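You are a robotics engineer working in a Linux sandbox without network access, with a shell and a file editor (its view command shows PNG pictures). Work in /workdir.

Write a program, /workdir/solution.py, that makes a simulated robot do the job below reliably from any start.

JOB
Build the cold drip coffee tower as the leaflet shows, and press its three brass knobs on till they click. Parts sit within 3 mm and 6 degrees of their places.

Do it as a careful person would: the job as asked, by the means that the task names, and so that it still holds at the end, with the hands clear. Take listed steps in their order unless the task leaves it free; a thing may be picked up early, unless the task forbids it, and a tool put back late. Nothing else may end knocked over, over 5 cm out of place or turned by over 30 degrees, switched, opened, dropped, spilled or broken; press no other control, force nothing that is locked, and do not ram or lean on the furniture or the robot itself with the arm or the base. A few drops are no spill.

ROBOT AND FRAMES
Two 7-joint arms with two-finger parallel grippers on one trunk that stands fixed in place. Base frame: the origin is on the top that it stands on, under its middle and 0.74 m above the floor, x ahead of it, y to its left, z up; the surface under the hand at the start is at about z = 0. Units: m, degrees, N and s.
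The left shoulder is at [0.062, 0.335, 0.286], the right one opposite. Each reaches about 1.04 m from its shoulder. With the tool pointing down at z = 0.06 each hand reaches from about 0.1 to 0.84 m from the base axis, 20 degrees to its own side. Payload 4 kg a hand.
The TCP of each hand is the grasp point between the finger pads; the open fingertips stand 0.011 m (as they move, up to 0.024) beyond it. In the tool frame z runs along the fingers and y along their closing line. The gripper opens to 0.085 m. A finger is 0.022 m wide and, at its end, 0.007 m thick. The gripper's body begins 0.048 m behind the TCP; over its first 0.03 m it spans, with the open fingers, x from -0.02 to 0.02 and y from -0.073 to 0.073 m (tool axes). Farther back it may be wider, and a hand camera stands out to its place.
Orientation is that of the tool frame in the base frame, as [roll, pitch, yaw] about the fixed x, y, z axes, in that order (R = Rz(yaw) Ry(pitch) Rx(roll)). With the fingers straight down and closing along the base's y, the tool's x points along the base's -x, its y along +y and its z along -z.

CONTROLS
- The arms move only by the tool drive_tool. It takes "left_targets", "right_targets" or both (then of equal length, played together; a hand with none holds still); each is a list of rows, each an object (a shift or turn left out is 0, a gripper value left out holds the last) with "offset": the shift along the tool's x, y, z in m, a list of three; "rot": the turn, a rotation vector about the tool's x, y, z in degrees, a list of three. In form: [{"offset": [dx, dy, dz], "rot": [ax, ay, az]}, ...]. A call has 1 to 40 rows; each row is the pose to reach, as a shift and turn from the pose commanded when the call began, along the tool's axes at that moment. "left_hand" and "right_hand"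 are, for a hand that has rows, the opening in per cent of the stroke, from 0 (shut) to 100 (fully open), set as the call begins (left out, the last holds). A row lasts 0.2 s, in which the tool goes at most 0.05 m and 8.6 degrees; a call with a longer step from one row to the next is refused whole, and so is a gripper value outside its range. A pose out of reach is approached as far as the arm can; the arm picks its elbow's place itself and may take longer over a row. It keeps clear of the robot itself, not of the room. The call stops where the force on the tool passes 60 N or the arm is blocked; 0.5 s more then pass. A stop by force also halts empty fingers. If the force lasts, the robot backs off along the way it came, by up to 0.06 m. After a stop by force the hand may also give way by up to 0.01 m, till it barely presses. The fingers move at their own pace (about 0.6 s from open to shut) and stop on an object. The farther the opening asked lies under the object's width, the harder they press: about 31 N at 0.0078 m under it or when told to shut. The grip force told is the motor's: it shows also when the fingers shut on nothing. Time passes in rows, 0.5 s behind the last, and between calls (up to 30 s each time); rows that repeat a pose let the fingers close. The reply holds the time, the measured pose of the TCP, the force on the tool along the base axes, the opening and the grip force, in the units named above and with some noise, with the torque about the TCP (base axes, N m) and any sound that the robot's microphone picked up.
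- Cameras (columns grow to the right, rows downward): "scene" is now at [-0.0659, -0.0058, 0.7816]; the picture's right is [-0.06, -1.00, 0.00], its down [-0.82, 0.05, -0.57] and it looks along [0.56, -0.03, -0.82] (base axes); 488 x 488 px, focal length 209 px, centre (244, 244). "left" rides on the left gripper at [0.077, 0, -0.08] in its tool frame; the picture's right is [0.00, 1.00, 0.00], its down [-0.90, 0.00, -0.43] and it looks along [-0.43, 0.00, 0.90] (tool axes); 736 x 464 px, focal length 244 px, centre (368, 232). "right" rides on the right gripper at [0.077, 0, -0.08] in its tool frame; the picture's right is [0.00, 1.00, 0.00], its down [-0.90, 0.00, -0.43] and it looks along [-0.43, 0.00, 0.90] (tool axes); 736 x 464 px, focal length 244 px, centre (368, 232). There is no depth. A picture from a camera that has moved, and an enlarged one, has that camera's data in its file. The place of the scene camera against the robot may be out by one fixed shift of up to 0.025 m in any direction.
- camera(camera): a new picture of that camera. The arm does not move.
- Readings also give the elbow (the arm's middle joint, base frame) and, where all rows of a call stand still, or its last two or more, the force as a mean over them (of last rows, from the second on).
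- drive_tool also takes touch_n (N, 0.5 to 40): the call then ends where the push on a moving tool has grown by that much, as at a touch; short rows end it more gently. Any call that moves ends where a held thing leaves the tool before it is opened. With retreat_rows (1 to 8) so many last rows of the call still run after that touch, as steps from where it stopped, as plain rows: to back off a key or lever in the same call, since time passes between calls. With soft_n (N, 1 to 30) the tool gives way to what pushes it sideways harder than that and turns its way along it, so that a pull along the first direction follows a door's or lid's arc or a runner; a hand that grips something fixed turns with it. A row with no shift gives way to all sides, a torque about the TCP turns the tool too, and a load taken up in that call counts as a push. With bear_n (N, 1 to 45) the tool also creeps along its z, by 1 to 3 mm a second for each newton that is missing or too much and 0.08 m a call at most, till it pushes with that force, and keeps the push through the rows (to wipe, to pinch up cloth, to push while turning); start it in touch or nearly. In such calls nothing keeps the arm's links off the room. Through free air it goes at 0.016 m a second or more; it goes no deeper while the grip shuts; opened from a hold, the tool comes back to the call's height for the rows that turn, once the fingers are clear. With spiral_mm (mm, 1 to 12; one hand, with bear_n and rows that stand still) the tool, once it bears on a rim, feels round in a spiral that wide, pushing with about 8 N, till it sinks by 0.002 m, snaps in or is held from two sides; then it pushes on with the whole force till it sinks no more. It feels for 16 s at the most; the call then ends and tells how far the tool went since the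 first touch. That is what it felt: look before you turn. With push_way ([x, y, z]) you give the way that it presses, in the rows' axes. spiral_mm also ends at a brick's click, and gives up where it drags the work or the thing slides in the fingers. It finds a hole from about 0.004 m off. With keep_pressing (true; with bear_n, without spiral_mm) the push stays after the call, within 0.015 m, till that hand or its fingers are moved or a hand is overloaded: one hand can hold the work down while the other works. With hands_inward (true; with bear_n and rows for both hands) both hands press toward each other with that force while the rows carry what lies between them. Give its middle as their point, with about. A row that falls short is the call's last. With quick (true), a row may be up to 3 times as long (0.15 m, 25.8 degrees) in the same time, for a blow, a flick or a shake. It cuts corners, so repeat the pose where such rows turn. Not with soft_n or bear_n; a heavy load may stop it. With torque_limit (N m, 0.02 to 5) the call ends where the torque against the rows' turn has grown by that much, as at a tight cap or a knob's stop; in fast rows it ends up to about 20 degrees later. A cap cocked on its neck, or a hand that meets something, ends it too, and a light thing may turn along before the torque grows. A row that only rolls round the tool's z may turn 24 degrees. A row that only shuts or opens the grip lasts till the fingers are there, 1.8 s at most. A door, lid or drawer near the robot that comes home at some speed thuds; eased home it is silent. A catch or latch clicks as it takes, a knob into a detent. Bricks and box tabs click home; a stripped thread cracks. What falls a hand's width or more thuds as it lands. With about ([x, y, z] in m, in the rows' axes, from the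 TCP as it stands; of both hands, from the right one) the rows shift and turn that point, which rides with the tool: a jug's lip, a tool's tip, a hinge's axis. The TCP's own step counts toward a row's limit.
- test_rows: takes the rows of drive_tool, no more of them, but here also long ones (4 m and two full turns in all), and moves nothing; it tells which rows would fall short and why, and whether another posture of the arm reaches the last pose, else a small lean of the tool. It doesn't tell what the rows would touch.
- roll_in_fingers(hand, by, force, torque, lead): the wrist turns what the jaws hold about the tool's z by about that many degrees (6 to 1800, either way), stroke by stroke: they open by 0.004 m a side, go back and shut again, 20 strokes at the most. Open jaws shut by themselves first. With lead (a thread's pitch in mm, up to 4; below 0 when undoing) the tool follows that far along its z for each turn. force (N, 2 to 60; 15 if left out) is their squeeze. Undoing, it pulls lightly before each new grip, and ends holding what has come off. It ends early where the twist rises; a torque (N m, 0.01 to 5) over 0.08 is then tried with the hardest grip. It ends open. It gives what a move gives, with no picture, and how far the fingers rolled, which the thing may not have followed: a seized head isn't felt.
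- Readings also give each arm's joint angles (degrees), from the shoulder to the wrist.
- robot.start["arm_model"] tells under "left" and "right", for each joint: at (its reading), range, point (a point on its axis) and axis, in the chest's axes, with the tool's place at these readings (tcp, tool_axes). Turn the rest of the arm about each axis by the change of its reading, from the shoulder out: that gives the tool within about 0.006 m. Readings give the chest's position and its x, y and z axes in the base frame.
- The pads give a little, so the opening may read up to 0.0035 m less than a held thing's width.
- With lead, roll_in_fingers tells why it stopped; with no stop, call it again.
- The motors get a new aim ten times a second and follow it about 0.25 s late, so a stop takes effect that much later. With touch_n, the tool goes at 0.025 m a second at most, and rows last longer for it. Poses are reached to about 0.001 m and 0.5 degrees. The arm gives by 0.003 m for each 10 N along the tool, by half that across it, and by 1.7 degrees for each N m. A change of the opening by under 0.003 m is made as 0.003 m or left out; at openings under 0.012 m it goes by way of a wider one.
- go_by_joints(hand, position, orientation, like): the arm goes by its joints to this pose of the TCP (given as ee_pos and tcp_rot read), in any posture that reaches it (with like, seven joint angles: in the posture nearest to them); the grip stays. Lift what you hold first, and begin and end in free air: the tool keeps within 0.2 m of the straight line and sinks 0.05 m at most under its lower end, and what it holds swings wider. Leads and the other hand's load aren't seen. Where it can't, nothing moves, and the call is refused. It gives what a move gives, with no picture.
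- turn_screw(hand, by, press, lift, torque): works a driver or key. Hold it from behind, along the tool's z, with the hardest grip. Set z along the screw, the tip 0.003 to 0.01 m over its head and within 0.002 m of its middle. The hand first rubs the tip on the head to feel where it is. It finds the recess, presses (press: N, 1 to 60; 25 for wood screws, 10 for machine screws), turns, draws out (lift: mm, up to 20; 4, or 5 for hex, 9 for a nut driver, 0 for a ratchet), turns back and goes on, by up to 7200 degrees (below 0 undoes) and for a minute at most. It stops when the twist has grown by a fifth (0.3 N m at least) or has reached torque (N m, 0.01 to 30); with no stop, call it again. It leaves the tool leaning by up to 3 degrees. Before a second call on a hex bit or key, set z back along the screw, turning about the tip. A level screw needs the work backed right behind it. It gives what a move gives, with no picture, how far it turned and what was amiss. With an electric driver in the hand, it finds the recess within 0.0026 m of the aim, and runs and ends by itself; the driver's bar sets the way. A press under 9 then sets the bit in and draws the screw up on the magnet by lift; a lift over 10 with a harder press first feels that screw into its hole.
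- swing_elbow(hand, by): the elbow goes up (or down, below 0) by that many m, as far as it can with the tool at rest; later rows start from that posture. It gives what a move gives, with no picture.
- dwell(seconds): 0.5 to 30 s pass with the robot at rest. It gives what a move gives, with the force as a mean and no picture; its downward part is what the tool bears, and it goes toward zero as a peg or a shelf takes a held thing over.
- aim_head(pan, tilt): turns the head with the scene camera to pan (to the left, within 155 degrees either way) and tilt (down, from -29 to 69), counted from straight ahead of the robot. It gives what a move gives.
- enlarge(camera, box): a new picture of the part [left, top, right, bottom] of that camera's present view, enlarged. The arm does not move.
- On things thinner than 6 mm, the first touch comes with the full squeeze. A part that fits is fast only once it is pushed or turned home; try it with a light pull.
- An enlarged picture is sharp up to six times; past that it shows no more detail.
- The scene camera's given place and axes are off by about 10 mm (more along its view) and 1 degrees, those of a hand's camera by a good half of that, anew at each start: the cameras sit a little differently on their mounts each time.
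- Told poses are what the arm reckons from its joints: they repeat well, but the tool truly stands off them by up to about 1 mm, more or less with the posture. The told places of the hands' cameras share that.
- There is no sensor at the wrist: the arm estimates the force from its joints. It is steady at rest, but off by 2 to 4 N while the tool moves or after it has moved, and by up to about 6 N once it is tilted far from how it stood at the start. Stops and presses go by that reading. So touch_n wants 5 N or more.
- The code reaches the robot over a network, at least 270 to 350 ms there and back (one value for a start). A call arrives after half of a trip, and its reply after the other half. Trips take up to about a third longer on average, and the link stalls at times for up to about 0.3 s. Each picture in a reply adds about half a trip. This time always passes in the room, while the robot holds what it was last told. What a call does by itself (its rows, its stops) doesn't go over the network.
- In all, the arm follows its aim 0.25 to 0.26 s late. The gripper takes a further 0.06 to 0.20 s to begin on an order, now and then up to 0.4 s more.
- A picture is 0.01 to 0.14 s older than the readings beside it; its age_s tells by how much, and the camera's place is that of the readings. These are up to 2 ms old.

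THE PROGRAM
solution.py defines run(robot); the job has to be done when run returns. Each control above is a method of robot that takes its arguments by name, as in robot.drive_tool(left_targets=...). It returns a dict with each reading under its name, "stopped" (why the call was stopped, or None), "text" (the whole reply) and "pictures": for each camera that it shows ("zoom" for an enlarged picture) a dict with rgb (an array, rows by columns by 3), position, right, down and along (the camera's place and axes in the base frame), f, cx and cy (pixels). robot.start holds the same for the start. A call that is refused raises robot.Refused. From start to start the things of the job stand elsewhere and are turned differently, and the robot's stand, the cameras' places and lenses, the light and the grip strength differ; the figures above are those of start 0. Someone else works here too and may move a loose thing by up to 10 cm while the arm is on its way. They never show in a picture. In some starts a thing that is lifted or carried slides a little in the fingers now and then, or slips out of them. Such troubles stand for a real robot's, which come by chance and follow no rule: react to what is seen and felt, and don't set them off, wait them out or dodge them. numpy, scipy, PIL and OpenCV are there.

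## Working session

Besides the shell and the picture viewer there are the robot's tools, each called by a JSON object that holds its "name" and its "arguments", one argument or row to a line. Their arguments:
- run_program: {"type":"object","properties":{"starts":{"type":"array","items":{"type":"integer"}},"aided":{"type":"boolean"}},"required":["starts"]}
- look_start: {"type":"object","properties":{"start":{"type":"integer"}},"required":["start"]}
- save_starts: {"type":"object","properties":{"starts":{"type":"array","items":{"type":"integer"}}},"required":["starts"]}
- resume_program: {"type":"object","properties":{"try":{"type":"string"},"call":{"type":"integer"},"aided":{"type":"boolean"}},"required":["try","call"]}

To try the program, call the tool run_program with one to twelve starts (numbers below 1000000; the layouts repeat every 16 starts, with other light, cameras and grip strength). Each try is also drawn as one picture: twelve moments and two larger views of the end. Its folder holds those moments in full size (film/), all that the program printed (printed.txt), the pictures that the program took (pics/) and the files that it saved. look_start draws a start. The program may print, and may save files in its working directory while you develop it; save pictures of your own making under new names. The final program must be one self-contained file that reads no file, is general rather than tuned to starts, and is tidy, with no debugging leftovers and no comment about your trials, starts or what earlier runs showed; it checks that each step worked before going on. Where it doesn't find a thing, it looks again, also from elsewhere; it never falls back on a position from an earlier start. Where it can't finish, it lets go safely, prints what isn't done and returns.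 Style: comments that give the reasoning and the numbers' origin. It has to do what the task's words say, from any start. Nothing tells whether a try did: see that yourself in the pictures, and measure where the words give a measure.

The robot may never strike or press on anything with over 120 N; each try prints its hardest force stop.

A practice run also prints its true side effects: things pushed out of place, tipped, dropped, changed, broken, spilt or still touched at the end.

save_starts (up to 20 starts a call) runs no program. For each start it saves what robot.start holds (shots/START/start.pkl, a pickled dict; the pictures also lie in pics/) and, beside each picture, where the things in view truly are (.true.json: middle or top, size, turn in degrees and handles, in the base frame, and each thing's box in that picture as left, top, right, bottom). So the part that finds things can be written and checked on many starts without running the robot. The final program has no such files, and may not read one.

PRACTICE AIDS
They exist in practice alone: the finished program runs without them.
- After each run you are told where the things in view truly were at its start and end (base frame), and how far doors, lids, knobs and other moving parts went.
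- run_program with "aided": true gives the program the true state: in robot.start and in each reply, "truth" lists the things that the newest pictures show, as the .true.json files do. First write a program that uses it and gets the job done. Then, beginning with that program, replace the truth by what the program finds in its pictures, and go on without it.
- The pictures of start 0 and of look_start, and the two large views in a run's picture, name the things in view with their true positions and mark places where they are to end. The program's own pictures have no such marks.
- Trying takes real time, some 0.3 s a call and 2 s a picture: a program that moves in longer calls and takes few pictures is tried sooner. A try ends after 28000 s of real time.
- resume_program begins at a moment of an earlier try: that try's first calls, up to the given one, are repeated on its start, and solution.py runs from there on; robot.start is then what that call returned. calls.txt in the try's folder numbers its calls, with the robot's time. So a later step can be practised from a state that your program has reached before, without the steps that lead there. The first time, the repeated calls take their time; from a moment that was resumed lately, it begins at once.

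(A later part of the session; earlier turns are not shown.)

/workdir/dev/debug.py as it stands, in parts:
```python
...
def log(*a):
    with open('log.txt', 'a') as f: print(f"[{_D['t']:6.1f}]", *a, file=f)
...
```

{"name": "run_program", "arguments": {
  "starts": [42,43,44,45,46,47,48,49,50,51,24,18],
  "aided": true
}}

```text
start 42: the program ran to its end; ended at 1093 s after 334 calls; force stops 0; side effects: none; picture: runs/015_start42/film.png
truly, at the start (base frame, m): long post middle [0.555, -0.364, 0.071], turned 135.0 degrees; short post middle [0.251, -0.06, 0.061], turned 135.0 degrees; long post middle [0.516, -0.325, 0.071], turned 135.0 degrees; short post middle [0.212, -0.021, 0.061], turned 135.0 degrees; long post middle [0.477, -0.286, 0.071], turned 135.0 degrees; short post middle [0.173, 0.018, 0.061], turned 135.0 degrees; tower shelf middle [0.685, -0.334, 0.027], turned 135.0 degrees; tower shelf middle [0.2, 0.151, 0.027], turned 135.0 degrees; coffee beaker middle [0.621, -0.093, 0.05], turned -54.0 degrees; amber grounds cup middle [0.74, -0.179, 0.039], turned -84.0 degrees; spreader sieve middle [0.495, -0.391, 0.034], turned -5.0 degrees; blue water bowl middle [0.41, 0.064, 0.046], turned 135.0 degrees; valve needle middle [0.336, -0.003, 0.045], turned 135.0 degrees; bowl lid middle [0.353, -0.194, 0.022], turned 166.0 degrees; brass knob middle [0.275, -0.028, 0.018], turned -49.0 degrees; brass knob middle [0.269, 0.083, 0.018], turned 173.0 degrees
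truly, at the end (base frame, m): long post middle [0.475, -0.13, 0.091], turned 100.0 degrees; short post middle [0.407, -0.062, 0.191], turned 111.0 degrees; long post middle [0.407, -0.062, 0.091], turned 90.0 degrees; short post middle [0.406, -0.131, 0.191], turned 81.0 degrees; long post middle [0.406, -0.131, 0.091], turned -179.0 degrees; short post middle [0.475, -0.13, 0.191], turned 5.0 degrees; tower shelf middle [0.43, -0.107, 0.133], turned 135.0 degrees; tower shelf middle [0.43, -0.107, 0.227], turned 135.0 degrees; coffee beaker middle [0.439, -0.099, 0.065], turned -39.0 degrees; amber grounds cup middle [0.439, -0.098, 0.153], turned -59.0 degrees; spreader sieve middle [0.44, -0.098, 0.17], turned 31.0 degrees; blue water bowl middle [0.439, -0.098, 0.254], turned 112.0 degrees; valve needle middle [0.443, -0.106, 0.252], turned 128.0 degrees; bowl lid middle [0.353, -0.194, 0.022], turned 166.0 degrees; brass knob middle [0.407, -0.062, 0.242], turned -5.0 degrees; brass knob middle [0.406, -0.131, 0.242], turned 148.0 degrees
short post: it slipped out of the fingers
knob: it is no longer where it was
bowl: it slipped out of the fingers
needle: it slipped out of the fingers
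needle: none is to be seen where the hand can take it
needle: none is to be seen where the hand can take it
needle: none is to be seen where the hand can take it
needle: none is to be seen where the hand can take it
needle: none is to be seen where the hand can take it
needle: none is to be seen where the hand can take it
needle: none is to be seen where the hand can take it
Stopped: the needle could not be fitted. Not fitted: needle, lid

start 43: the program ran to its end; ended at 799 s after 297 calls; force stops 0; side effects: none; picture: runs/015_start43/film.png
truly, at the start (base frame, m): long post middle [0.626, -0.364, 0.071], turned 135.0 degrees; short post middle [0.322, -0.06, 0.061], turned 135.0 degrees; long post middle [0.587, -0.325, 0.071], turned 135.0 degrees; short post middle [0.283, -0.021, 0.061], turned 135.0 degrees; long post middle [0.548, -0.286, 0.071], turned 135.0 degrees; short post middle [0.244, 0.018, 0.061], turned 135.0 degrees; tower shelf middle [0.755, -0.334, 0.027], turned 135.0 degrees; tower shelf middle [0.271, 0.151, 0.027], turned 135.0 degrees; coffee beaker middle [0.663, -0.08, 0.05], turned 111.0 degrees; amber grounds cup middle [0.814, -0.189, 0.039], turned -170.0 degrees; spreader sieve middle [0.447, -0.229, 0.037], turned -58.0 degrees; blue water bowl middle [0.443, 0.057, 0.046], turned -154.0 degrees; valve needle middle [0.407, -0.003, 0.045], turned 135.0 degrees; bowl lid middle [0.383, 0.232, 0.022], turned 27.0 degrees; brass knob middle [0.509, 0.011, 0.018], turned -39.0 degrees; brass knob middle [0.319, -0.011, 0.018], turned 172.0 degrees
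truly, at the end (base frame, m): long post middle [0.546, -0.13, 0.091], turned 100.0 degrees; short post middle [0.478, -0.062, 0.191], turned 80.0 degrees; long post middle [0.476, -0.131, 0.091], turned -173.0 degrees; short post middle [0.546, -0.13, 0.191], turned 109.0 degrees; long post middle [0.478, -0.062, 0.091], turned 81.0 degrees; short post middle [0.477, -0.131, 0.191], turned 70.0 degrees; tower shelf middle [0.5, -0.108, 0.133], turned 135.0 degrees; tower shelf middle [0.501, -0.107, 0.227], turned 135.0 degrees; coffee beaker middle [0.51, -0.099, 0.065], turned 116.0 degrees; amber grounds cup middle [0.509, -0.099, 0.153], turned -156.0 degrees; spreader sieve middle [0.51, -0.098, 0.17], turned -43.0 degrees; blue water bowl middle [0.44, 0.061, 0.046], turned -152.0 degrees; valve needle middle [0.407, -0.003, 0.045], turned 135.0 degrees; bowl lid middle [0.383, 0.232, 0.022], turned 27.0 degrees; brass knob middle [0.542, -0.151, 0.241], turned 73.0 degrees; brass knob middle [0.477, -0.131, 0.242], turned 152.0 degrees
beaker: it slipped out of the fingers
sieve: it is no longer where it was
knob: it slipped out of the fingers
knob: it slipped out of the fingers
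knob: it did not stay as it was set down
knob: it is not seen in its place
knob: none is to be seen where the hand can take it
knob: none is to be seen where the hand can take it
knob: none is to be seen where the hand can take it
knob: none is to be seen where the hand can take it
knob: none is to be seen where the hand can take it
Stopped: the knob could not be fitted. Not fitted: knob, bowl, needle, lid

start 44: the program ran to its end; ended at 792 s after 301 calls; force stops 0; side effects: none; picture: runs/015_start44/film.png
truly, at the start (base frame, m): long post middle [0.626, -0.364, 0.071], turned 135.0 degrees; short post middle [0.322, -0.06, 0.061], turned 135.0 degrees; long post middle [0.587, -0.325, 0.071], turned 135.0 degrees; short post middle [0.283, -0.021, 0.061], turned 135.0 degrees; long post middle [0.548, -0.286, 0.071], turned 135.0 degrees; short post middle [0.244, 0.018, 0.061], turned 135.0 degrees; tower shelf middle [0.755, -0.334, 0.027], turned 135.0 degrees; tower shelf middle [0.271, 0.151, 0.027], turned 135.0 degrees; coffee beaker middle [0.648, -0.041, 0.05], turned -14.0 degrees; amber grounds cup middle [0.796, -0.147, 0.039], turned 98.0 degrees; spreader sieve middle [0.705, -0.211, 0.037], turned 3.0 degrees; blue water bowl middle [0.481, 0.064, 0.046], turned 135.0 degrees; valve needle middle [0.407, -0.003, 0.045], turned 135.0 degrees; bowl lid middle [0.424, 0.127, 0.022], turned 135.0 degrees; brass knob middle [0.351, -0.009, 0.018], turned -104.0 degrees; brass knob middle [0.383, -0.042, 0.018], turned 98.0 degrees
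truly, at the end (base frame, m): long post middle [0.546, -0.13, 0.091], turned 100.0 degrees; short post middle [0.477, -0.132, 0.191], turned 55.0 degrees; long post middle [0.477, -0.131, 0.091], turned 179.0 degrees; short post middle [0.546, -0.13, 0.191], turned 109.0 degrees; long post middle [0.478, -0.062, 0.091], turned 81.0 degrees; short post middle [0.479, -0.062, 0.191], turned 80.0 degrees; tower shelf middle [0.501, -0.107, 0.227], turned 135.0 degrees; tower shelf middle [0.501, -0.108, 0.133], turned 135.0 degrees; coffee beaker middle [0.51, -0.098, 0.065], turned -19.0 degrees; amber grounds cup middle [0.51, -0.099, 0.153], turned 113.0 degrees; spreader sieve middle [0.51, -0.1, 0.17], turned -162.0 degrees; blue water bowl middle [0.51, -0.099, 0.254], turned 124.0 degrees; valve needle middle [0.51, -0.099, 0.255], turned 121.0 degrees; bowl lid middle [0.51, -0.099, 0.299], turned 110.0 degrees; brass knob middle [0.477, -0.132, 0.242], turned -69.0 degrees; brass knob middle [0.479, -0.062, 0.242], turned 12.0 degrees
beaker: it is no longer where it was
long post: it slipped out of the fingers
shelf: it slipped out of the fingers
sieve: it slipped out of the fingers
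sieve: it did not stay as it was set down
needle: it is not seen in its place
The tower is built.

start 45: the program ran to its end; ended at 1001 s after 297 calls; force stops 0; side effects: none; picture: runs/015_start45/film.png
truly, at the start (base frame, m): long post middle [0.555, -0.364, 0.071], turned 135.0 degrees; short post middle [0.251, -0.06, 0.061], turned 135.0 degrees; long post middle [0.516, -0.325, 0.071], turned 135.0 degrees; short post middle [0.212, -0.021, 0.061], turned 135.0 degrees; long post middle [0.477, -0.286, 0.071], turned 135.0 degrees; short post middle [0.173, 0.018, 0.061], turned 135.0 degrees; tower shelf middle [0.685, -0.334, 0.027], turned 135.0 degrees; tower shelf middle [0.2, 0.151, 0.027], turned 135.0 degrees; coffee beaker middle [0.622, -0.069, 0.05], turned 138.0 degrees; amber grounds cup middle [0.755, -0.177, 0.039], turned 113.0 degrees; spreader sieve middle [0.648, -0.177, 0.037], turned 146.0 degrees; blue water bowl middle [0.41, 0.064, 0.046], turned 135.0 degrees; bowl lid middle [0.354, 0.127, 0.022], turned 135.0 degrees; brass knob middle [0.386, 0.007, 0.018], turned -82.0 degrees; frappe glass middle [0.113, -0.933, 0.208], turned -97.0 degrees; cold drip tower leaflet middle [0.403, -0.517, 0.133], turned 141.0 degrees
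truly, at the end (base frame, m): long post middle [0.407, -0.062, 0.091], turned -100.0 degrees; short post middle [0.475, -0.13, 0.191], turned 135.0 degrees; long post middle [0.475, -0.13, 0.091], turned 100.0 degrees; short post middle [0.407, -0.062, 0.191], turned 82.0 degrees; long post middle [0.406, -0.131, 0.091], turned -180.0 degrees; short post middle [0.406, -0.131, 0.191], turned 71.0 degrees; tower shelf middle [0.43, -0.108, 0.133], turned 135.0 degrees; tower shelf middle [0.364, 0.006, 0.064], turned -43.0 degrees; coffee beaker middle [0.439, -0.098, 0.065], turned 142.0 degrees; amber grounds cup middle [0.438, -0.099, 0.153], turned 140.0 degrees; spreader sieve middle [0.438, -0.098, 0.17], turned 161.0 degrees; blue water bowl middle [0.41, 0.067, 0.046], turned 128.0 degrees; bowl lid middle [0.354, 0.127, 0.022], turned 135.0 degrees; brass knob middle [0.386, 0.007, 0.018], turned -82.0 degrees; brass knob middle [0.246, 0.014, 0.018], turned 155.0 degrees; cold drip tower leaflet middle [0.403, -0.517, 0.133], turned 141.0 degrees
short post: it is no longer where it was
short post: it slipped out of the fingers
shelf: it slipped out of the fingers
shelf: none is to be seen where the hand can take it
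shelf: none is to be seen where the hand can take it
shelf: none is to be seen where the hand can take it
shelf: none is to be seen where the hand can take it
shelf: none is to be seen where the hand can take it
shelf: none is to be seen where the hand can take it
shelf: none is to be seen where the hand can take it
Stopped: the shelf could not be fitted. Not fitted: shelf, knob, knob, knob, bowl, needle, lid

start 46: the program ran to its end; ended at 787 s after 285 calls; force stops 0; side effects: none; picture: runs/015_start46/film.png
truly, at the start (base frame, m): long post middle [0.591, -0.399, 0.071], turned 135.0 degrees; short post middle [0.286, -0.095, 0.061], turned 135.0 degrees; long post middle [0.552, -0.361, 0.071], turned 135.0 degrees; short post middle [0.247, -0.057, 0.061], turned 135.0 degrees; long post middle [0.513, -0.322, 0.071], turned 135.0 degrees; short post middle [0.209, -0.018, 0.061], turned 135.0 degrees; tower shelf middle [0.72, -0.369, 0.027], turned 135.0 degrees; tower shelf middle [0.235, 0.115, 0.027], turned 135.0 degrees; coffee beaker middle [0.653, -0.112, 0.05], turned 9.0 degrees; amber grounds cup middle [0.645, -0.219, 0.039], turned 39.0 degrees; spreader sieve middle [0.545, -0.442, 0.033], turned 57.0 degrees; blue water bowl middle [0.434, 0.013, 0.046], turned 144.0 degrees; valve needle middle [0.371, -0.039, 0.045], turned 135.0 degrees; bowl lid middle [0.385, 0.153, 0.022], turned -65.0 degrees; brass knob middle [0.322, -0.14, 0.018], turned -61.0 degrees; cold drip tower leaflet middle [0.381, -0.569, 0.133], turned 153.0 degrees
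truly, at the end (base frame, m): long post middle [0.441, -0.167, 0.091], turned -170.0 degrees; short post middle [0.511, -0.165, 0.191], turned 109.0 degrees; long post middle [0.511, -0.165, 0.091], turned 100.0 degrees; short post middle [0.443, -0.097, 0.191], turned 80.0 degrees; long post middle [0.443, -0.097, 0.091], turned 90.0 degrees; short post middle [0.442, -0.166, 0.191], turned 70.0 degrees; tower shelf middle [0.465, -0.143, 0.133], turned 135.0 degrees; tower shelf middle [0.466, -0.142, 0.227], turned 135.0 degrees; coffee beaker middle [0.474, -0.134, 0.065], turned 14.0 degrees; amber grounds cup middle [0.474, -0.134, 0.153], turned 46.0 degrees; spreader sieve middle [0.475, -0.133, 0.17], turned 88.0 degrees; blue water bowl middle [0.434, 0.013, 0.046], turned 144.0 degrees; valve needle middle [0.371, -0.039, 0.045], turned 135.0 degrees; bowl lid middle [0.385, 0.153, 0.022], turned -65.0 degrees; brass knob middle [0.443, -0.097, 0.242], turned -33.0 degrees; brass knob middle [0.442, -0.166, 0.242], turned -107.0 degrees
beaker: it slipped out of the fingers
cup: it slipped out of the fingers
sieve: it is no longer where it was
knob: it is no longer where it was
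knob: it slipped out of the fingers
knob: it is no longer where it was
knob: it is no longer where it was
knob: it is no longer where it was
knob: it is no longer where it was
knob: it is no longer where it was
knob: it is no longer where it was
Stopped: the knob could not be fitted. Not fitted: knob, bowl, needle, lid

start 47: the program ran to its end; ended at 724 s after 274 calls; force stops 0; side effects: tower bowl broken; picture: runs/015_start47/film.png
truly, at the start (base frame, m): long post middle [0.626, -0.364, 0.071], turned 135.0 degrees; short post middle [0.322, -0.06, 0.061], turned 135.0 degrees; long post middle [0.587, -0.325, 0.071], turned 135.0 degrees; short post middle [0.283, -0.021, 0.061], turned 135.0 degrees; long post middle [0.548, -0.286, 0.071], turned 135.0 degrees; short post middle [0.244, 0.018, 0.061], turned 135.0 degrees; tower shelf middle [0.755, -0.334, 0.027], turned 135.0 degrees; tower shelf middle [0.271, 0.151, 0.027], turned 135.0 degrees; coffee beaker middle [0.704, -0.056, 0.05], turned -2.0 degrees; amber grounds cup middle [0.459, -0.245, 0.039], turned -168.0 degrees; spreader sieve middle [0.815, -0.165, 0.037], turned 77.0 degrees; blue water bowl middle [0.481, 0.064, 0.046], turned 135.0 degrees; valve needle middle [0.407, -0.003, 0.045], turned 135.0 degrees; bowl lid middle [0.604, 0.017, 0.022], turned -151.0 degrees; brass knob middle [0.395, 0.04, 0.018], turned -159.0 degrees; brass knob middle [0.445, -0.008, 0.018], turned 61.0 degrees
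truly, at the end (base frame, m): long post middle [0.546, -0.13, 0.091], turned 100.0 degrees; short post middle [0.476, -0.131, 0.191], turned 94.0 degrees; long post middle [0.478, -0.062, 0.091], turned 80.0 degrees; short post middle [0.478, -0.062, 0.191], turned 70.0 degrees; long post middle [0.477, -0.132, 0.091], turned 180.0 degrees; tower shelf middle [0.5, -0.107, 0.133], turned 135.0 degrees; tower shelf middle [0.501, -0.107, 0.227], turned 135.0 degrees; coffee beaker middle [0.51, -0.099, 0.065], turned -8.0 degrees; amber grounds cup middle [0.509, -0.099, 0.153], turned -152.0 degrees; spreader sieve middle [0.509, -0.099, 0.17], turned 82.0 degrees; blue water bowl middle [-28.428, -42.253, -60.755], turned -177.0 degrees; valve needle middle [0.407, -0.003, 0.045], turned 135.0 degrees; bowl lid middle [0.608, 0.021, 0.022], turned -160.0 degrees; brass knob middle [0.478, -0.062, 0.242], turned -155.0 degrees; brass knob middle [0.546, -0.13, 0.242], turned -35.0 degrees; brass knob middle [0.476, -0.131, 0.242], turned 106.0 degrees
short post: it slipped out of the fingers
knob: it slipped out of the fingers
bowl: it is no longer where it was
bowl: it slipped out of the fingers
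bowl: the arm did not get where it should
bowl: the arm did not get where it should
bowl: the arm did not get where it should
bowl: the arm did not get where it should
bowl: the arm did not get where it should
bowl: the arm did not get where it should
Stopped: the bowl could not be fitted. Not fitted: bowl, needle, lid

start 48: the program ran to its end; ended at 1071 s after 353 calls; force stops 2, the hardest at 61 N; side effects: none; picture: runs/015_start48/film.png
truly, at the start (base frame, m): long post middle [0.626, -0.364, 0.071], turned 135.0 degrees; short post middle [0.322, -0.06, 0.061], turned 135.0 degrees; long post middle [0.587, -0.325, 0.071], turned 135.0 degrees; short post middle [0.283, -0.021, 0.061], turned 135.0 degrees; long post middle [0.548, -0.286, 0.071], turned 135.0 degrees; short post middle [0.244, 0.018, 0.061], turned 135.0 degrees; tower shelf middle [0.755, -0.334, 0.027], turned 135.0 degrees; tower shelf middle [0.271, 0.151, 0.027], turned 135.0 degrees; coffee beaker middle [0.454, -0.278, 0.047], turned -99.0 degrees; amber grounds cup middle [0.59, -0.242, 0.039], turned 109.0 degrees; spreader sieve middle [0.656, -0.028, 0.037], turned 55.0 degrees; blue water bowl middle [0.481, 0.064, 0.046], turned 135.0 degrees; valve needle middle [0.407, -0.003, 0.045], turned 135.0 degrees; bowl lid middle [0.463, 0.163, 0.022], turned 111.0 degrees; brass knob middle [0.404, 0.044, 0.018], turned -45.0 degrees; brass knob middle [0.342, -0.098, 0.018], turned 107.0 degrees
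truly, at the end (base frame, m): long post middle [0.476, -0.131, 0.091], turned -179.0 degrees; short post middle [0.478, -0.062, 0.191], turned 43.0 degrees; long post middle [0.478, -0.062, 0.091], turned 87.0 degrees; short post middle [0.546, -0.13, 0.191], turned 110.0 degrees; long post middle [0.546, -0.13, 0.091], turned 94.0 degrees; short post middle [0.477, -0.131, 0.191], turned 74.0 degrees; tower shelf middle [0.501, -0.107, 0.133], turned 135.0 degrees; tower shelf middle [0.501, -0.107, 0.227], turned 135.0 degrees; coffee beaker middle [0.509, -0.098, 0.065], turned -114.0 degrees; amber grounds cup middle [0.509, -0.098, 0.153], turned 122.0 degrees; spreader sieve middle [0.509, -0.097, 0.17], turned 107.0 degrees; blue water bowl middle [0.481, 0.064, 0.046], turned 135.0 degrees; valve needle middle [0.406, -0.005, 0.045], turned 135.0 degrees; bowl lid middle [0.463, 0.163, 0.022], turned 111.0 degrees; brass knob middle [0.404, 0.044, 0.018], turned -45.0 degrees; brass knob middle [0.477, -0.131, 0.242], turned 21.0 degrees
sieve: it slipped out of the fingers
sieve: the fingers did not get hold of it
short post: it slipped out of the fingers
short post: the arm did not get where it should
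short post: the arm did not get where it should
short post: the arm did not get where it should
shelf: it slipped out of the fingers
knob: none is to be seen where the hand can take it
knob: none is to be seen where the hand can take it
knob: none is to be seen where the hand can take it
knob: none is to be seen where the hand can take it
knob: none is to be seen where the hand can take it
knob: none is to be seen where the hand can take it
knob: none is to be seen where the hand can take it
knob: none is to be seen where the hand can take it
Stopped: the knob could not be fitted. Not fitted: knob, bowl, needle, lid

start 49: the program ran to its end; ended at 786 s after 277 calls; force stops 0; side effects: none; picture: runs/015_start49/film.png
truly, at the start (base frame, m): long post middle [0.555, -0.293, 0.071], turned 135.0 degrees; short post middle [0.251, 0.011, 0.061], turned 135.0 degrees; long post middle [0.516, -0.254, 0.071], turned 135.0 degrees; short post middle [0.212, 0.05, 0.061], turned 135.0 degrees; long post middle [0.477, -0.216, 0.071], turned 135.0 degrees; short post middle [0.173, 0.088, 0.061], turned 135.0 degrees; tower shelf middle [0.685, -0.263, 0.027], turned 135.0 degrees; tower shelf middle [0.2, 0.221, 0.027], turned 135.0 degrees; coffee beaker middle [0.578, -0.002, 0.05], turned 14.0 degrees; amber grounds cup middle [0.552, -0.157, 0.039], turned 132.0 degrees; spreader sieve middle [0.686, -0.041, 0.037], turned 60.0 degrees; blue water bowl middle [0.41, 0.134, 0.046], turned 135.0 degrees; valve needle middle [0.336, 0.067, 0.045], turned 135.0 degrees; bowl lid middle [0.523, 0.091, 0.022], turned 161.0 degrees; brass knob middle [0.296, 0.116, 0.018], turned 30.0 degrees; brass knob middle [0.323, 0.022, 0.018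], turned -179.0 degrees
truly, at the end (base frame, m): long post middle [0.406, -0.061, 0.091], turned -180.0 degrees; short post middle [0.406, -0.06, 0.191], turned 80.0 degrees; long post middle [0.407, 0.009, 0.091], turned -101.0 degrees; short post middle [0.475, -0.059, 0.191], turned 100.0 degrees; long post middle [0.475, -0.059, 0.091], turned 80.0 degrees; short post middle [0.407, 0.009, 0.191], turned 103.0 degrees; tower shelf middle [0.43, -0.037, 0.133], turned 135.0 degrees; tower shelf middle [0.43, -0.036, 0.227], turned 135.0 degrees; coffee beaker middle [0.439, -0.027, 0.065], turned 19.0 degrees; amber grounds cup middle [0.438, -0.028, 0.153], turned 147.0 degrees; spreader sieve middle [0.438, -0.027, 0.17], turned 78.0 degrees; blue water bowl middle [0.41, 0.134, 0.046], turned 135.0 degrees; valve needle middle [0.336, 0.067, 0.045], turned 135.0 degrees; bowl lid middle [0.523, 0.091, 0.022], turned 161.0 degrees; brass knob middle [0.406, -0.06, 0.242], turned -14.0 degrees; brass knob middle [0.407, 0.009, 0.242], turned 86.0 degrees
cup: it is no longer where it was
sieve: it slipped out of the fingers
shelf: it slipped out of the fingers
knob: it slipped out of the fingers
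knob: none is to be seen where the hand can take it
knob: none is to be seen where the hand can take it
knob: none is to be seen where the hand can take it
knob: none is to be seen where the hand can take it
knob: none is to be seen where the hand can take it
knob: none is to be seen where the hand can take it
knob: none is to be seen where the hand can take it
knob: none is to be seen where the hand can take it
Stopped: the knob could not be fitted. Not fitted: knob, bowl, needle, lid

start 50: the program ran to its end; ended at 569 s after 188 calls; force stops 0; side effects: none; picture: runs/015_start50/film.png
truly, at the start (base frame, m): long post middle [0.591, -0.399, 0.071], turned 135.0 degrees; short post middle [0.286, -0.095, 0.061], turned 135.0 degrees; long post middle [0.552, -0.361, 0.071], turned 135.0 degrees; short post middle [0.247, -0.057, 0.061], turned 135.0 degrees; long post middle [0.513, -0.322, 0.071], turned 135.0 degrees; short post middle [0.209, -0.018, 0.061], turned 135.0 degrees; tower shelf middle [0.72, -0.369, 0.027], turned 135.0 degrees; tower shelf middle [0.235, 0.115, 0.027], turned 135.0 degrees; coffee beaker middle [0.636, -0.092, 0.05], turned 51.0 degrees; amber grounds cup middle [0.746, -0.203, 0.039], turned -29.0 degrees; spreader sieve middle [0.589, -0.225, 0.037], turned -32.0 degrees; blue water bowl middle [0.489, -0.008, 0.046], turned 140.0 degrees; valve needle middle [0.371, -0.039, 0.045], turned 135.0 degrees; bowl lid middle [0.127, 0.076, 0.022], turned -134.0 degrees; brass knob middle [0.347, -0.078, 0.018], turned -32.0 degrees; brass knob middle [0.376, 0.041, 0.018], turned 107.0 degrees
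truly, at the end (base frame, m): long post middle [0.441, -0.167, 0.091], turned -169.0 degrees; short post middle [0.443, -0.097, 0.191], turned 81.0 degrees; long post middle [0.443, -0.097, 0.091], turned 90.0 degrees; short post middle [0.43, -0.13, 0.191], turned 124.0 degrees; long post middle [0.51, -0.165, 0.091], turned 101.0 degrees; short post middle [0.442, -0.167, 0.191], turned 71.0 degrees; tower shelf middle [0.465, -0.143, 0.133], turned 135.0 degrees; tower shelf middle [0.235, 0.115, 0.027], turned 135.0 degrees; coffee beaker middle [0.474, -0.134, 0.065], turned 57.0 degrees; amber grounds cup middle [0.474, -0.134, 0.153], turned -15.0 degrees; spreader sieve middle [0.475, -0.132, 0.17], turned -16.0 degrees; blue water bowl middle [0.489, -0.008, 0.046], turned 140.0 degrees; valve needle middle [0.371, -0.039, 0.045], turned 135.0 degrees; bowl lid middle [0.127, 0.076, 0.022], turned -134.0 degrees; brass knob middle [0.347, -0.078, 0.018], turned -32.0 degrees; brass knob middle [0.376, 0.041, 0.018], turned 107.0 degrees
short post: it slipped out of the fingers
short post: none is to be seen where the hand can take it
short post: none is to be seen where the hand can take it
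short post: none is to be seen where the hand can take it
short post: none is to be seen where the hand can take it
short post: none is to be seen where the hand can take it
short post: none is to be seen where the hand can take it
short post: none is to be seen where the hand can take it
Stopped: the short post could not be fitted. Not fitted: short post, shelf, knob, knob, knob, bowl, needle, lid

start 51: the program ran to its end; ended at 835 s after 288 calls; force stops 0; side effects: none; picture: runs/015_start51/film.png
truly, at the start (base frame, m): long post middle [0.626, -0.364, 0.071], turned 135.0 degrees; short post middle [0.322, -0.06, 0.061], turned 135.0 degrees; long post middle [0.587, -0.325, 0.071], turned 135.0 degrees; short post middle [0.283, -0.021, 0.061], turned 135.0 degrees; long post middle [0.548, -0.286, 0.071], turned 135.0 degrees; short post middle [0.244, 0.018, 0.061], turned 135.0 degrees; tower shelf middle [0.755, -0.334, 0.027], turned 135.0 degrees; tower shelf middle [0.271, 0.151, 0.027], turned 135.0 degrees; coffee beaker middle [0.443, -0.228, 0.05], turned 103.0 degrees; amber grounds cup middle [0.804, -0.201, 0.039], turned 8.0 degrees; spreader sieve middle [0.572, -0.218, 0.037], turned 11.0 degrees; blue water bowl middle [0.481, 0.064, 0.046], turned 135.0 degrees; valve needle middle [0.407, -0.003, 0.045], turned 135.0 degrees; bowl lid middle [0.363, 0.211, 0.022], turned 8.0 degrees; brass knob middle [0.315, 0.018, 0.018], turned 9.0 degrees; brass knob middle [0.356, -0.026, 0.018], turned 101.0 degrees
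truly, at the end (base frame, m): long post middle [0.478, -0.058, 0.091], turned 94.0 degrees; short post middle [0.322, -0.06, 0.061], turned 135.0 degrees; long post middle [0.546, -0.133, 0.091], turned 99.0 degrees; short post middle [0.283, -0.021, 0.061], turned 135.0 degrees; long post middle [0.477, -0.135, 0.091], turned 179.0 degrees; short post middle [0.244, 0.018, 0.061], turned 135.0 degrees; tower shelf middle [0.692, -0.279, 0.021], turned 134.0 degrees; tower shelf middle [0.494, -0.101, 0.149], turned 128.0 degrees; coffee beaker middle [0.51, -0.099, 0.065], turned 108.0 degrees; amber grounds cup middle [0.503, -0.087, 0.165], turned -81.0 degrees; spreader sieve middle [0.685, -0.073, 0.037], turned -168.0 degrees; blue water bowl middle [0.481, 0.064, 0.046], turned 135.0 degrees; valve needle middle [0.407, -0.003, 0.045], turned 135.0 degrees; bowl lid middle [0.363, 0.211, 0.022], turned 8.0 degrees; brass knob middle [0.315, 0.018, 0.018], turned 9.0 degrees; brass knob middle [0.356, -0.026, 0.018], turned 101.0 degrees
shelf: it slipped out of the fingers
cup: it slipped out of the fingers
cup: the fingers did not get hold of it
sieve: it is no longer where it was
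sieve: it slipped out of the fingers
sieve: the cup is not where it was
sieve: the cup is not where it was
sieve: the cup is not where it was
sieve: the cup is not where it was
Stopped: the sieve could not be fitted. Not fitted: sieve, short post, short post, short post, shelf, knob, knob, knob, bowl, needle, lid

start 24: the program ran to its end; ended at 1335 s after 445 calls; force stops 0; side effects: none; picture: runs/015_start24/film.png
truly, at the start (base frame, m): long post middle [0.591, -0.399, 0.071], turned 135.0 degrees; short post middle [0.286, -0.095, 0.061], turned 135.0 degrees; long post middle [0.552, -0.361, 0.071], turned 135.0 degrees; short post middle [0.247, -0.057, 0.061], turned 135.0 degrees; long post middle [0.513, -0.322, 0.071], turned 135.0 degrees; short post middle [0.209, -0.018, 0.061], turned 135.0 degrees; tower shelf middle [0.72, -0.369, 0.027], turned 135.0 degrees; tower shelf middle [0.235, 0.115, 0.027], turned 135.0 degrees; coffee beaker middle [0.598, -0.124, 0.05], turned -130.0 degrees; amber grounds cup middle [0.639, -0.199, 0.039], turned 41.0 degrees; spreader sieve middle [0.752, -0.261, 0.037], turned 64.0 degrees; blue water bowl middle [0.445, 0.028, 0.046], turned 135.0 degrees; valve needle middle [0.371, -0.039, 0.045], turned 135.0 degrees; bowl lid middle [0.389, 0.092, 0.022], turned 135.0 degrees; brass knob middle [0.296, 0.011, 0.018], turned 112.0 degrees; brass knob middle [0.326, -0.026, 0.018], turned -85.0 degrees
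truly, at the end (base frame, m): long post middle [0.443, -0.098, 0.091], turned 91.0 degrees; short post middle [0.442, -0.167, 0.191], turned 70.0 degrees; long post middle [0.511, -0.166, 0.091], turned 90.0 degrees; short post middle [0.511, -0.166, 0.191], turned 99.0 degrees; long post middle [0.441, -0.167, 0.091], turned -174.0 degrees; short post middle [0.443, -0.097, 0.191], turned 81.0 degrees; tower shelf middle [0.465, -0.143, 0.133], turned 135.0 degrees; tower shelf middle [0.466, -0.143, 0.227], turned 135.0 degrees; coffee beaker middle [0.475, -0.135, 0.065], turned -95.0 degrees; amber grounds cup middle [0.474, -0.134, 0.153], turned -151.0 degrees; spreader sieve middle [0.475, -0.134, 0.17], turned 92.0 degrees; blue water bowl middle [0.445, 0.028, 0.046], turned 135.0 degrees; valve needle middle [0.373, -0.04, 0.045], turned 135.0 degrees; bowl lid middle [0.389, 0.092, 0.022], turned 135.0 degrees; brass knob middle [0.648, -0.108, 0.017], turned -159.0 degrees; brass knob middle [0.326, -0.026, 0.018], turned -85.0 degrees
cup: it slipped out of the fingers
cup: the fingers did not get hold of it
sieve: it slipped out of the fingers
short post: it is no longer where it was
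shelf: it slipped out of the fingers
knob: it is no longer where it was
knob: it would not go into its place
knob: it is no longer where it was
knob: it is no longer where it was
knob: it is no longer where it was
knob: it is no longer where it was
knob: it is no longer where it was
knob: it is no longer where it was
knob: it is no longer where it was
knob: it is no longer where it was
Stopped: the knob could not be fitted. Not fitted: knob, knob, bowl, needle, lid

start 18: the program ran to its end; ended at 760 s after 298 calls; force stops 0; side effects: none; picture: runs/015_start18/film.png
truly, at the start (base frame, m): long post middle [0.591, -0.399, 0.071], turned 135.0 degrees; short post middle [0.286, -0.095, 0.061], turned 135.0 degrees; long post middle [0.552, -0.361, 0.071], turned 135.0 degrees; short post middle [0.247, -0.057, 0.061], turned 135.0 degrees; long post middle [0.513, -0.322, 0.071], turned 135.0 degrees; short post middle [0.209, -0.018, 0.061], turned 135.0 degrees; tower shelf middle [0.72, -0.369, 0.027], turned 135.0 degrees; tower shelf middle [0.235, 0.115, 0.027], turned 135.0 degrees; coffee beaker middle [0.636, -0.092, 0.05], turned 51.0 degrees; amber grounds cup middle [0.746, -0.203, 0.039], turned -29.0 degrees; spreader sieve middle [0.589, -0.225, 0.037], turned -32.0 degrees; blue water bowl middle [0.489, -0.008, 0.046], turned 140.0 degrees; valve needle middle [0.371, -0.039, 0.045], turned 135.0 degrees; bowl lid middle [0.127, 0.076, 0.022], turned -134.0 degrees; brass knob middle [0.347, -0.078, 0.018], turned -32.0 degrees; brass knob middle [0.376, 0.041, 0.018], turned 107.0 degrees
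truly, at the end (base frame, m): long post middle [0.441, -0.167, 0.091], turned -170.0 degrees; short post middle [0.443, -0.097, 0.191], turned 120.0 degrees; long post middle [0.443, -0.097, 0.091], turned 90.0 degrees; short post middle [0.441, -0.166, 0.191], turned 69.0 degrees; long post middle [0.51, -0.165, 0.091], turned 90.0 degrees; short post middle [0.511, -0.165, 0.191], turned 81.0 degrees; tower shelf middle [0.465, -0.143, 0.133], turned 135.0 degrees; tower shelf middle [0.466, -0.142, 0.227], turned 135.0 degrees; coffee beaker middle [0.475, -0.134, 0.065], turned 56.0 degrees; amber grounds cup middle [0.473, -0.133, 0.153], turned -21.0 degrees; spreader sieve middle [0.473, -0.134, 0.17], turned 59.0 degrees; blue water bowl middle [0.474, -0.134, 0.254], turned 145.0 degrees; valve needle middle [0.474, -0.134, 0.255], turned 120.0 degrees; bowl lid middle [0.474, -0.134, 0.299], turned 171.0 degrees; brass knob middle [0.511, -0.165, 0.242], turned -73.0 degrees; brass knob middle [0.441, -0.166, 0.242], turned 102.0 degrees
cup: it slipped out of the fingers
sieve: it slipped out of the fingers
short post: it is no longer where it was
knob: it slipped out of the fingers
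knob: it slipped out of the fingers
The tower is built.
```

```bash
cd /workdir/runs && cat > ../dev/lg.sh <<'EOF'
#!/bin/bash
# lg.sh RUN from_time to_time [all] : compact log
awk -v a=$2 -v b=$3 '/^\[/{t=substr($0,2,index($0,"]")-2)+0} t>=a&&t<=b' /workdir/runs/$1/log.txt | { if [ -z "$4" ]; then grep -v '   #'; else cat; fi; } | tr -s ' ' | cut -c1-${W:-190}
EOF
chmod +x ../dev/lg.sh; for s in 42 43 44 45 46 47 48 49 50 51 24 18; do echo "== $s"; grep -E "FAULT|END" 015_start$s/log.txt | tr -s ' ' | cut -c1-110 | grep -v FAULTS; done
```

```text
== 42
[ 284.3] FAULT drop short post 3 18 [173.2 17.6 163.8]
[ 466.0] FAULT belief moved knob [36.9 38.4 0. ]
[ 567.2] FAULT drop bowl 10 17 [409. 63.8 290.3]
[ 632.0] FAULT drop needle 14 19 [417. -80.4 395.8]
[1092.4] END cpu 581.924414954 MB 378
== 43
[ 110.6] FAULT drop beaker 2 10 [663.9 -80. 116.6]
[ 279.0] FAULT belief moved sieve [-91.7 29.1 0. ]
[ 441.2] FAULT drop knob 9 17 [318.5 -11.1 224.1]
[ 799.2] END cpu 151.396097408 MB 377
== 44
[ 70.4] FAULT belief moved beaker [ 48. -14. 0.]
[ 166.1] FAULT drop long post 14 18 [ 476.5 -131.8 216.6]
[ 250.5] FAULT drop shelf 4 16 [ 712.8 -332.6 102.3]
[ 345.0] FAULT drop sieve 9 14 [ 594.2 -147.7 271.3]
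[ 791.9] END cpu 128.325849395 MB 374
== 45
[ 334.9] FAULT belief moved short post [-60.1 -62. 0. ]
[ 372.5] FAULT drop short post 9 19 [306.9 -76. 291.8]
[ 445.2] FAULT drop shelf 12 18 [326.8 -33.9 280.1]
[1000.4] END cpu 351.611783858 MB 375
== 46
[ 110.2] FAULT drop beaker 7 10 [ 502.7 -131.7 130.5]
[ 298.2] FAULT drop cup 2 13 [ 644. -219.1 111.7]
[ 558.3] FAULT belief moved knob [-78.4 -5.6 0. ]
[ 786.7] END cpu 157.952973155 MB 376
== 47
[ 294.3] FAULT drop short post 5 16 [351.7 -75.6 185. ]
[ 573.8] FAULT belief moved bowl [-30.1 -2.5 0. ]
[ 611.0] FAULT drop bowl 14 18 [498.7 -46. 335.3]
[ 723.8] END cpu 170.029073262 MB 377
== 48
[ 266.5] FAULT drop sieve 8 14 [627.3 -41.5 246.4]
[ 489.6] FAULT drop short post 9 14 [439.7 -59.8 257.3]
[ 685.7] FAULT drop shelf 10 18 [356.1 13.7 253.8]
[1070.9] END cpu 260.739964274 MB 374
== 49
[ 232.3] FAULT belief moved cup [69.4 58.7 0. ]
[ 293.7] FAULT drop sieve 8 14 [566.1 -32.1 248. ]
[ 428.8] FAULT drop shelf 2 18 [181.2 201.5 82.6]
[ 526.1] FAULT drop knob 11 18 [372.6 67.7 275.7]
[ 786.0] END cpu 163.412709905 MB 377
== 50
[ 330.8] FAULT drop short post 10 18 [ 393.4 -118.7 320.6]
[ 568.4] END cpu 179.454247064 MB 377
== 51
[ 212.5] FAULT drop shelf 4 15 [ 688.7 -312.2 84.2]
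[ 283.4] FAULT drop cup 9 14 [ 594.2 -130.7 226.5]
[ 421.1] FAULT belief moved sieve [37.7 25.6 0. ]
[ 835.3] END cpu 184.188586014 MB 376
== 24
[ 231.9] FAULT drop cup 6 14 [ 638.7 -196.7 170.2]
[ 367.3] FAULT drop sieve 7 14 [ 616.7 -195.3 220.7]
[ 464.2] FAULT belief moved short post [ -4. -84.6 0. ]
[ 525.7] FAULT drop shelf 9 18 [299.3 1.4 228.7]
[1334.9] END cpu 336.2239696 MB 374
== 18
[ 236.7] FAULT drop cup 6 13 [ 624.3 -173.1 184.5]
[ 293.4] FAULT drop sieve 2 14 [ 588.3 -225.4 125.2]
[ 436.9] FAULT belief moved short post [ -5.4 -72. 0. ]
[ 616.1] FAULT drop knob 14 19 [ 430.2 -121.9 297.6]
[ 760.1] END cpu 122.061370749 MB 376
```

```bash
cd /workdir/runs && for s in 43 46 47 51 18; do echo "== $s"; grep -n -B4 "left the tool\|slipped" 015_start$s/log.txt | tr -s ' ' | awk '/FAULT/{f=1} {b=b"\n"substr($0,1,230)} /slipped/{if(!f)print b; b="";f=0} /^--/{b="";f=0}' | grep -v "^$"; done
```

```text
== 43
305-[ 531.3] #216 drive 22 {} -> [507.5 14.2 81.2] F [-3.0, -0.4, 1.8] w 0.0 q [ 11 61 -58 76 53 71 47] ez 0.49 
306-[ 531.3] FIT66 [68] 0.85 moved [ 0.2 -0.5 -0.3] knob [509.7 11.2 17.3] tilt 0.6 err [ 0.7 0.2 -0.7] true tilt 0
307-[ 535.1] #218 drive 13 {'touch_n': 8, 'right_hand': 40.0} -> [507.2 13.8 36.3] F [-1.7, -0.9, 0.6] w 34.0 q [ 11 65 -56 79 57 66 45] ez 0.47 
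308-[ 536.5] #219 drive 2 {'right_hand': 0.0} -> [507.2 13.8 36.5] F [-2.4, -0.3, 0.6] w 17.7 q [ 11 65 -56 79 57 66 45] ez 0.47 
309:[ 538.5] #220 drive 18 {} -> [507.9 14.3 176.1] F [-1.7, -0.8, -0.5] w 0.0 q [ 11 55 -62 71 48 80 51] ez 0.53 stopped in row 6 : the held thing left the tool; the commanded pose is now the measured one
310:[ 538.5] PRINT knob: it slipped out of the fingers
== 46
315-[ 584.2] #225 drive 11 {} -> [ 321.7 -139.3 81.3] F [-0.2, -1.2, 0.6] w 0.0 q [ 26 26 -14 127 14 28 80] ez 0.67 
316-[ 584.2] FIT66 [72] 0.77 moved [ 0.6 -0.6 0. ] knob [ 323. -140.8 17.2] tilt 0.8 err [ 1. -0.8 -0.8] true tilt 0
317-[ 588.3] #227 drive 13 {'touch_n': 8, 'right_hand': 40.0} -> [ 322.6 -141. 35.7] F [-0.8, 0.1, 0.7] w 33.8 q [ 30 32 -9 130 18 18 76] ez 0.64 
318-[ 589.9] #228 drive 2 {'right_hand': 0.0} -> [ 322.6 -140.9 35.9] F [-1.1, -0.3, 0.4] w 17.6 q [ 30 32 -9 130 18 18 76] ez 0.64 
319:[ 591.8] #229 drive 30 {} -> [ 322.8 -140.7 146.2] F [-1.3, -0.9, 0.1] w 0.0 q [ 21 17 -19 123 10 41 84] ez 0.69 stopped in row 5 : the held thing left the tool; the commanded pose is now the measured one
320:[ 591.8] PRINT knob: it slipped out of the fingers
== 47
276-[ 506.3] #195 drive 26 {} -> [437. -9.3 82. ] F [-0.4, -2.3, -0.1] w 0.0 q [ 21 42 -35 102 45 44 99] ez 0.6 
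277-[ 506.3] FIT62 [60] 0.64 moved [ 0.2 0.4 -0. ] knob [444.6 -8.1 17.9] tilt 1.2 err [-0.4 -0.1 -0.1] true tilt 0
278-[ 510.2] #197 drive 12 {'touch_n': 8, 'right_hand': 40.0} -> [438.7 -8.2 38.4] F [-0.1, -0.8, 0.4] w 34.0 q [ 24 46 -31 103 50 39 94] ez 0.58 
279-[ 511.9] #198 drive 2 {'right_hand': 0.0} -> [438.8 -8.1 38.5] F [-0.2, -0.7, 0.3] w 18.0 q [ 24 46 -31 103 50 38 94] ez 0.58 
280:[ 513.4] #199 drive 6 {} -> [438.7 -8. 127.1] F [0.1, 0.4, -1.1] w 0.0 q [ 20 38 -39 99 41 50 102] ez 0.62 stopped in row 4 : the held thing left the tool; the commanded pose is now the measured one
281:[ 513.4] PRINT knob: it slipped out of the fingers
== 51
226-[ 453.8] #160 drive 16 {} -> [ 571.7 -219.4 120.6] F [-1.2, 1.8, 1.6] w 29.6 q [ 11 39 -2 86 2 54 -14] ez 0.61 
227-[ 453.8] FIT44 [54] 0.91 moved [-0.2 0.2 0.2] sieve [ 571.8 -218.9 37.5] tilt 0.1 err [-0.2 -0.9 0.5] true tilt 0
228-[ 457.6] #162 drive 12 {'touch_n': 8, 'right_hand': 35.3} -> [ 571.4 -218.7 77.7] F [-1.5, 1.1, 1.6] w 29.6 q [ 11 43 -2 89 2 48 -14] ez 0.6 
229-[ 459.2] #163 drive 2 {'right_hand': 0.0} -> [ 571.7 -218.7 78.2] F [-1.4, 0.8, 1.8] w 13.7 q [ 11 42 -2 89 2 48 -14] ez 0.6 
230:[ 461.2] #164 drive 14 {} -> [ 572. -219.3 213.9] F [-0.7, 0.9, 1.1] w 0.0 q [ 11 33 -2 79 2 67 -13] ez 0.64 stopped in row 6 : the held thing left the tool; the commanded pose is now the measured one heard: thud
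231:[ 461.2] PRINT sieve: it slipped out of the fingers
== 18
283-[ 515.5] #199 drive 19 {'right_hand': 40.0} -> [375.2 41.6 82.3] F [1.9, -2.7, -3.8] w 33.6 q [ 26 46 -40 95 36 52 -29] ez 0.58 
284-[ 515.5] FIT61 [65] 0.79 moved [-0.5 -0.7 -0.3] knob [376.2 39.9 17.5] tilt 0.5 err [ 0.2 -1.1 -0.5] true tilt 0
285-[ 519.5] #201 drive 13 {'touch_n': 8, 'right_hand': 40.0} -> [376.2 40.1 36.4] F [2.1, -1.8, -1.4] w 33.6 q [ 27 50 -37 97 40 46 -33] ez 0.56 
286-[ 521.2] #202 drive 2 {'right_hand': 0.0} -> [376.1 40.2 36.4] F [2.2, -1.8, -1.5] w 18.0 q [ 27 50 -37 97 40 46 -33] ez 0.56 
287:[ 523.0] #203 drive 17 {} -> [376.7 39.5 148.7] F [0.1, -0.8, -2.6] w 0.0 q [ 23 41 -44 92 32 61 -27] ez 0.61 stopped in row 5 : the held thing left the tool; the commanded pose is now the measured one
288:[ 523.0] PRINT knob: it slipped out of the fingers
```

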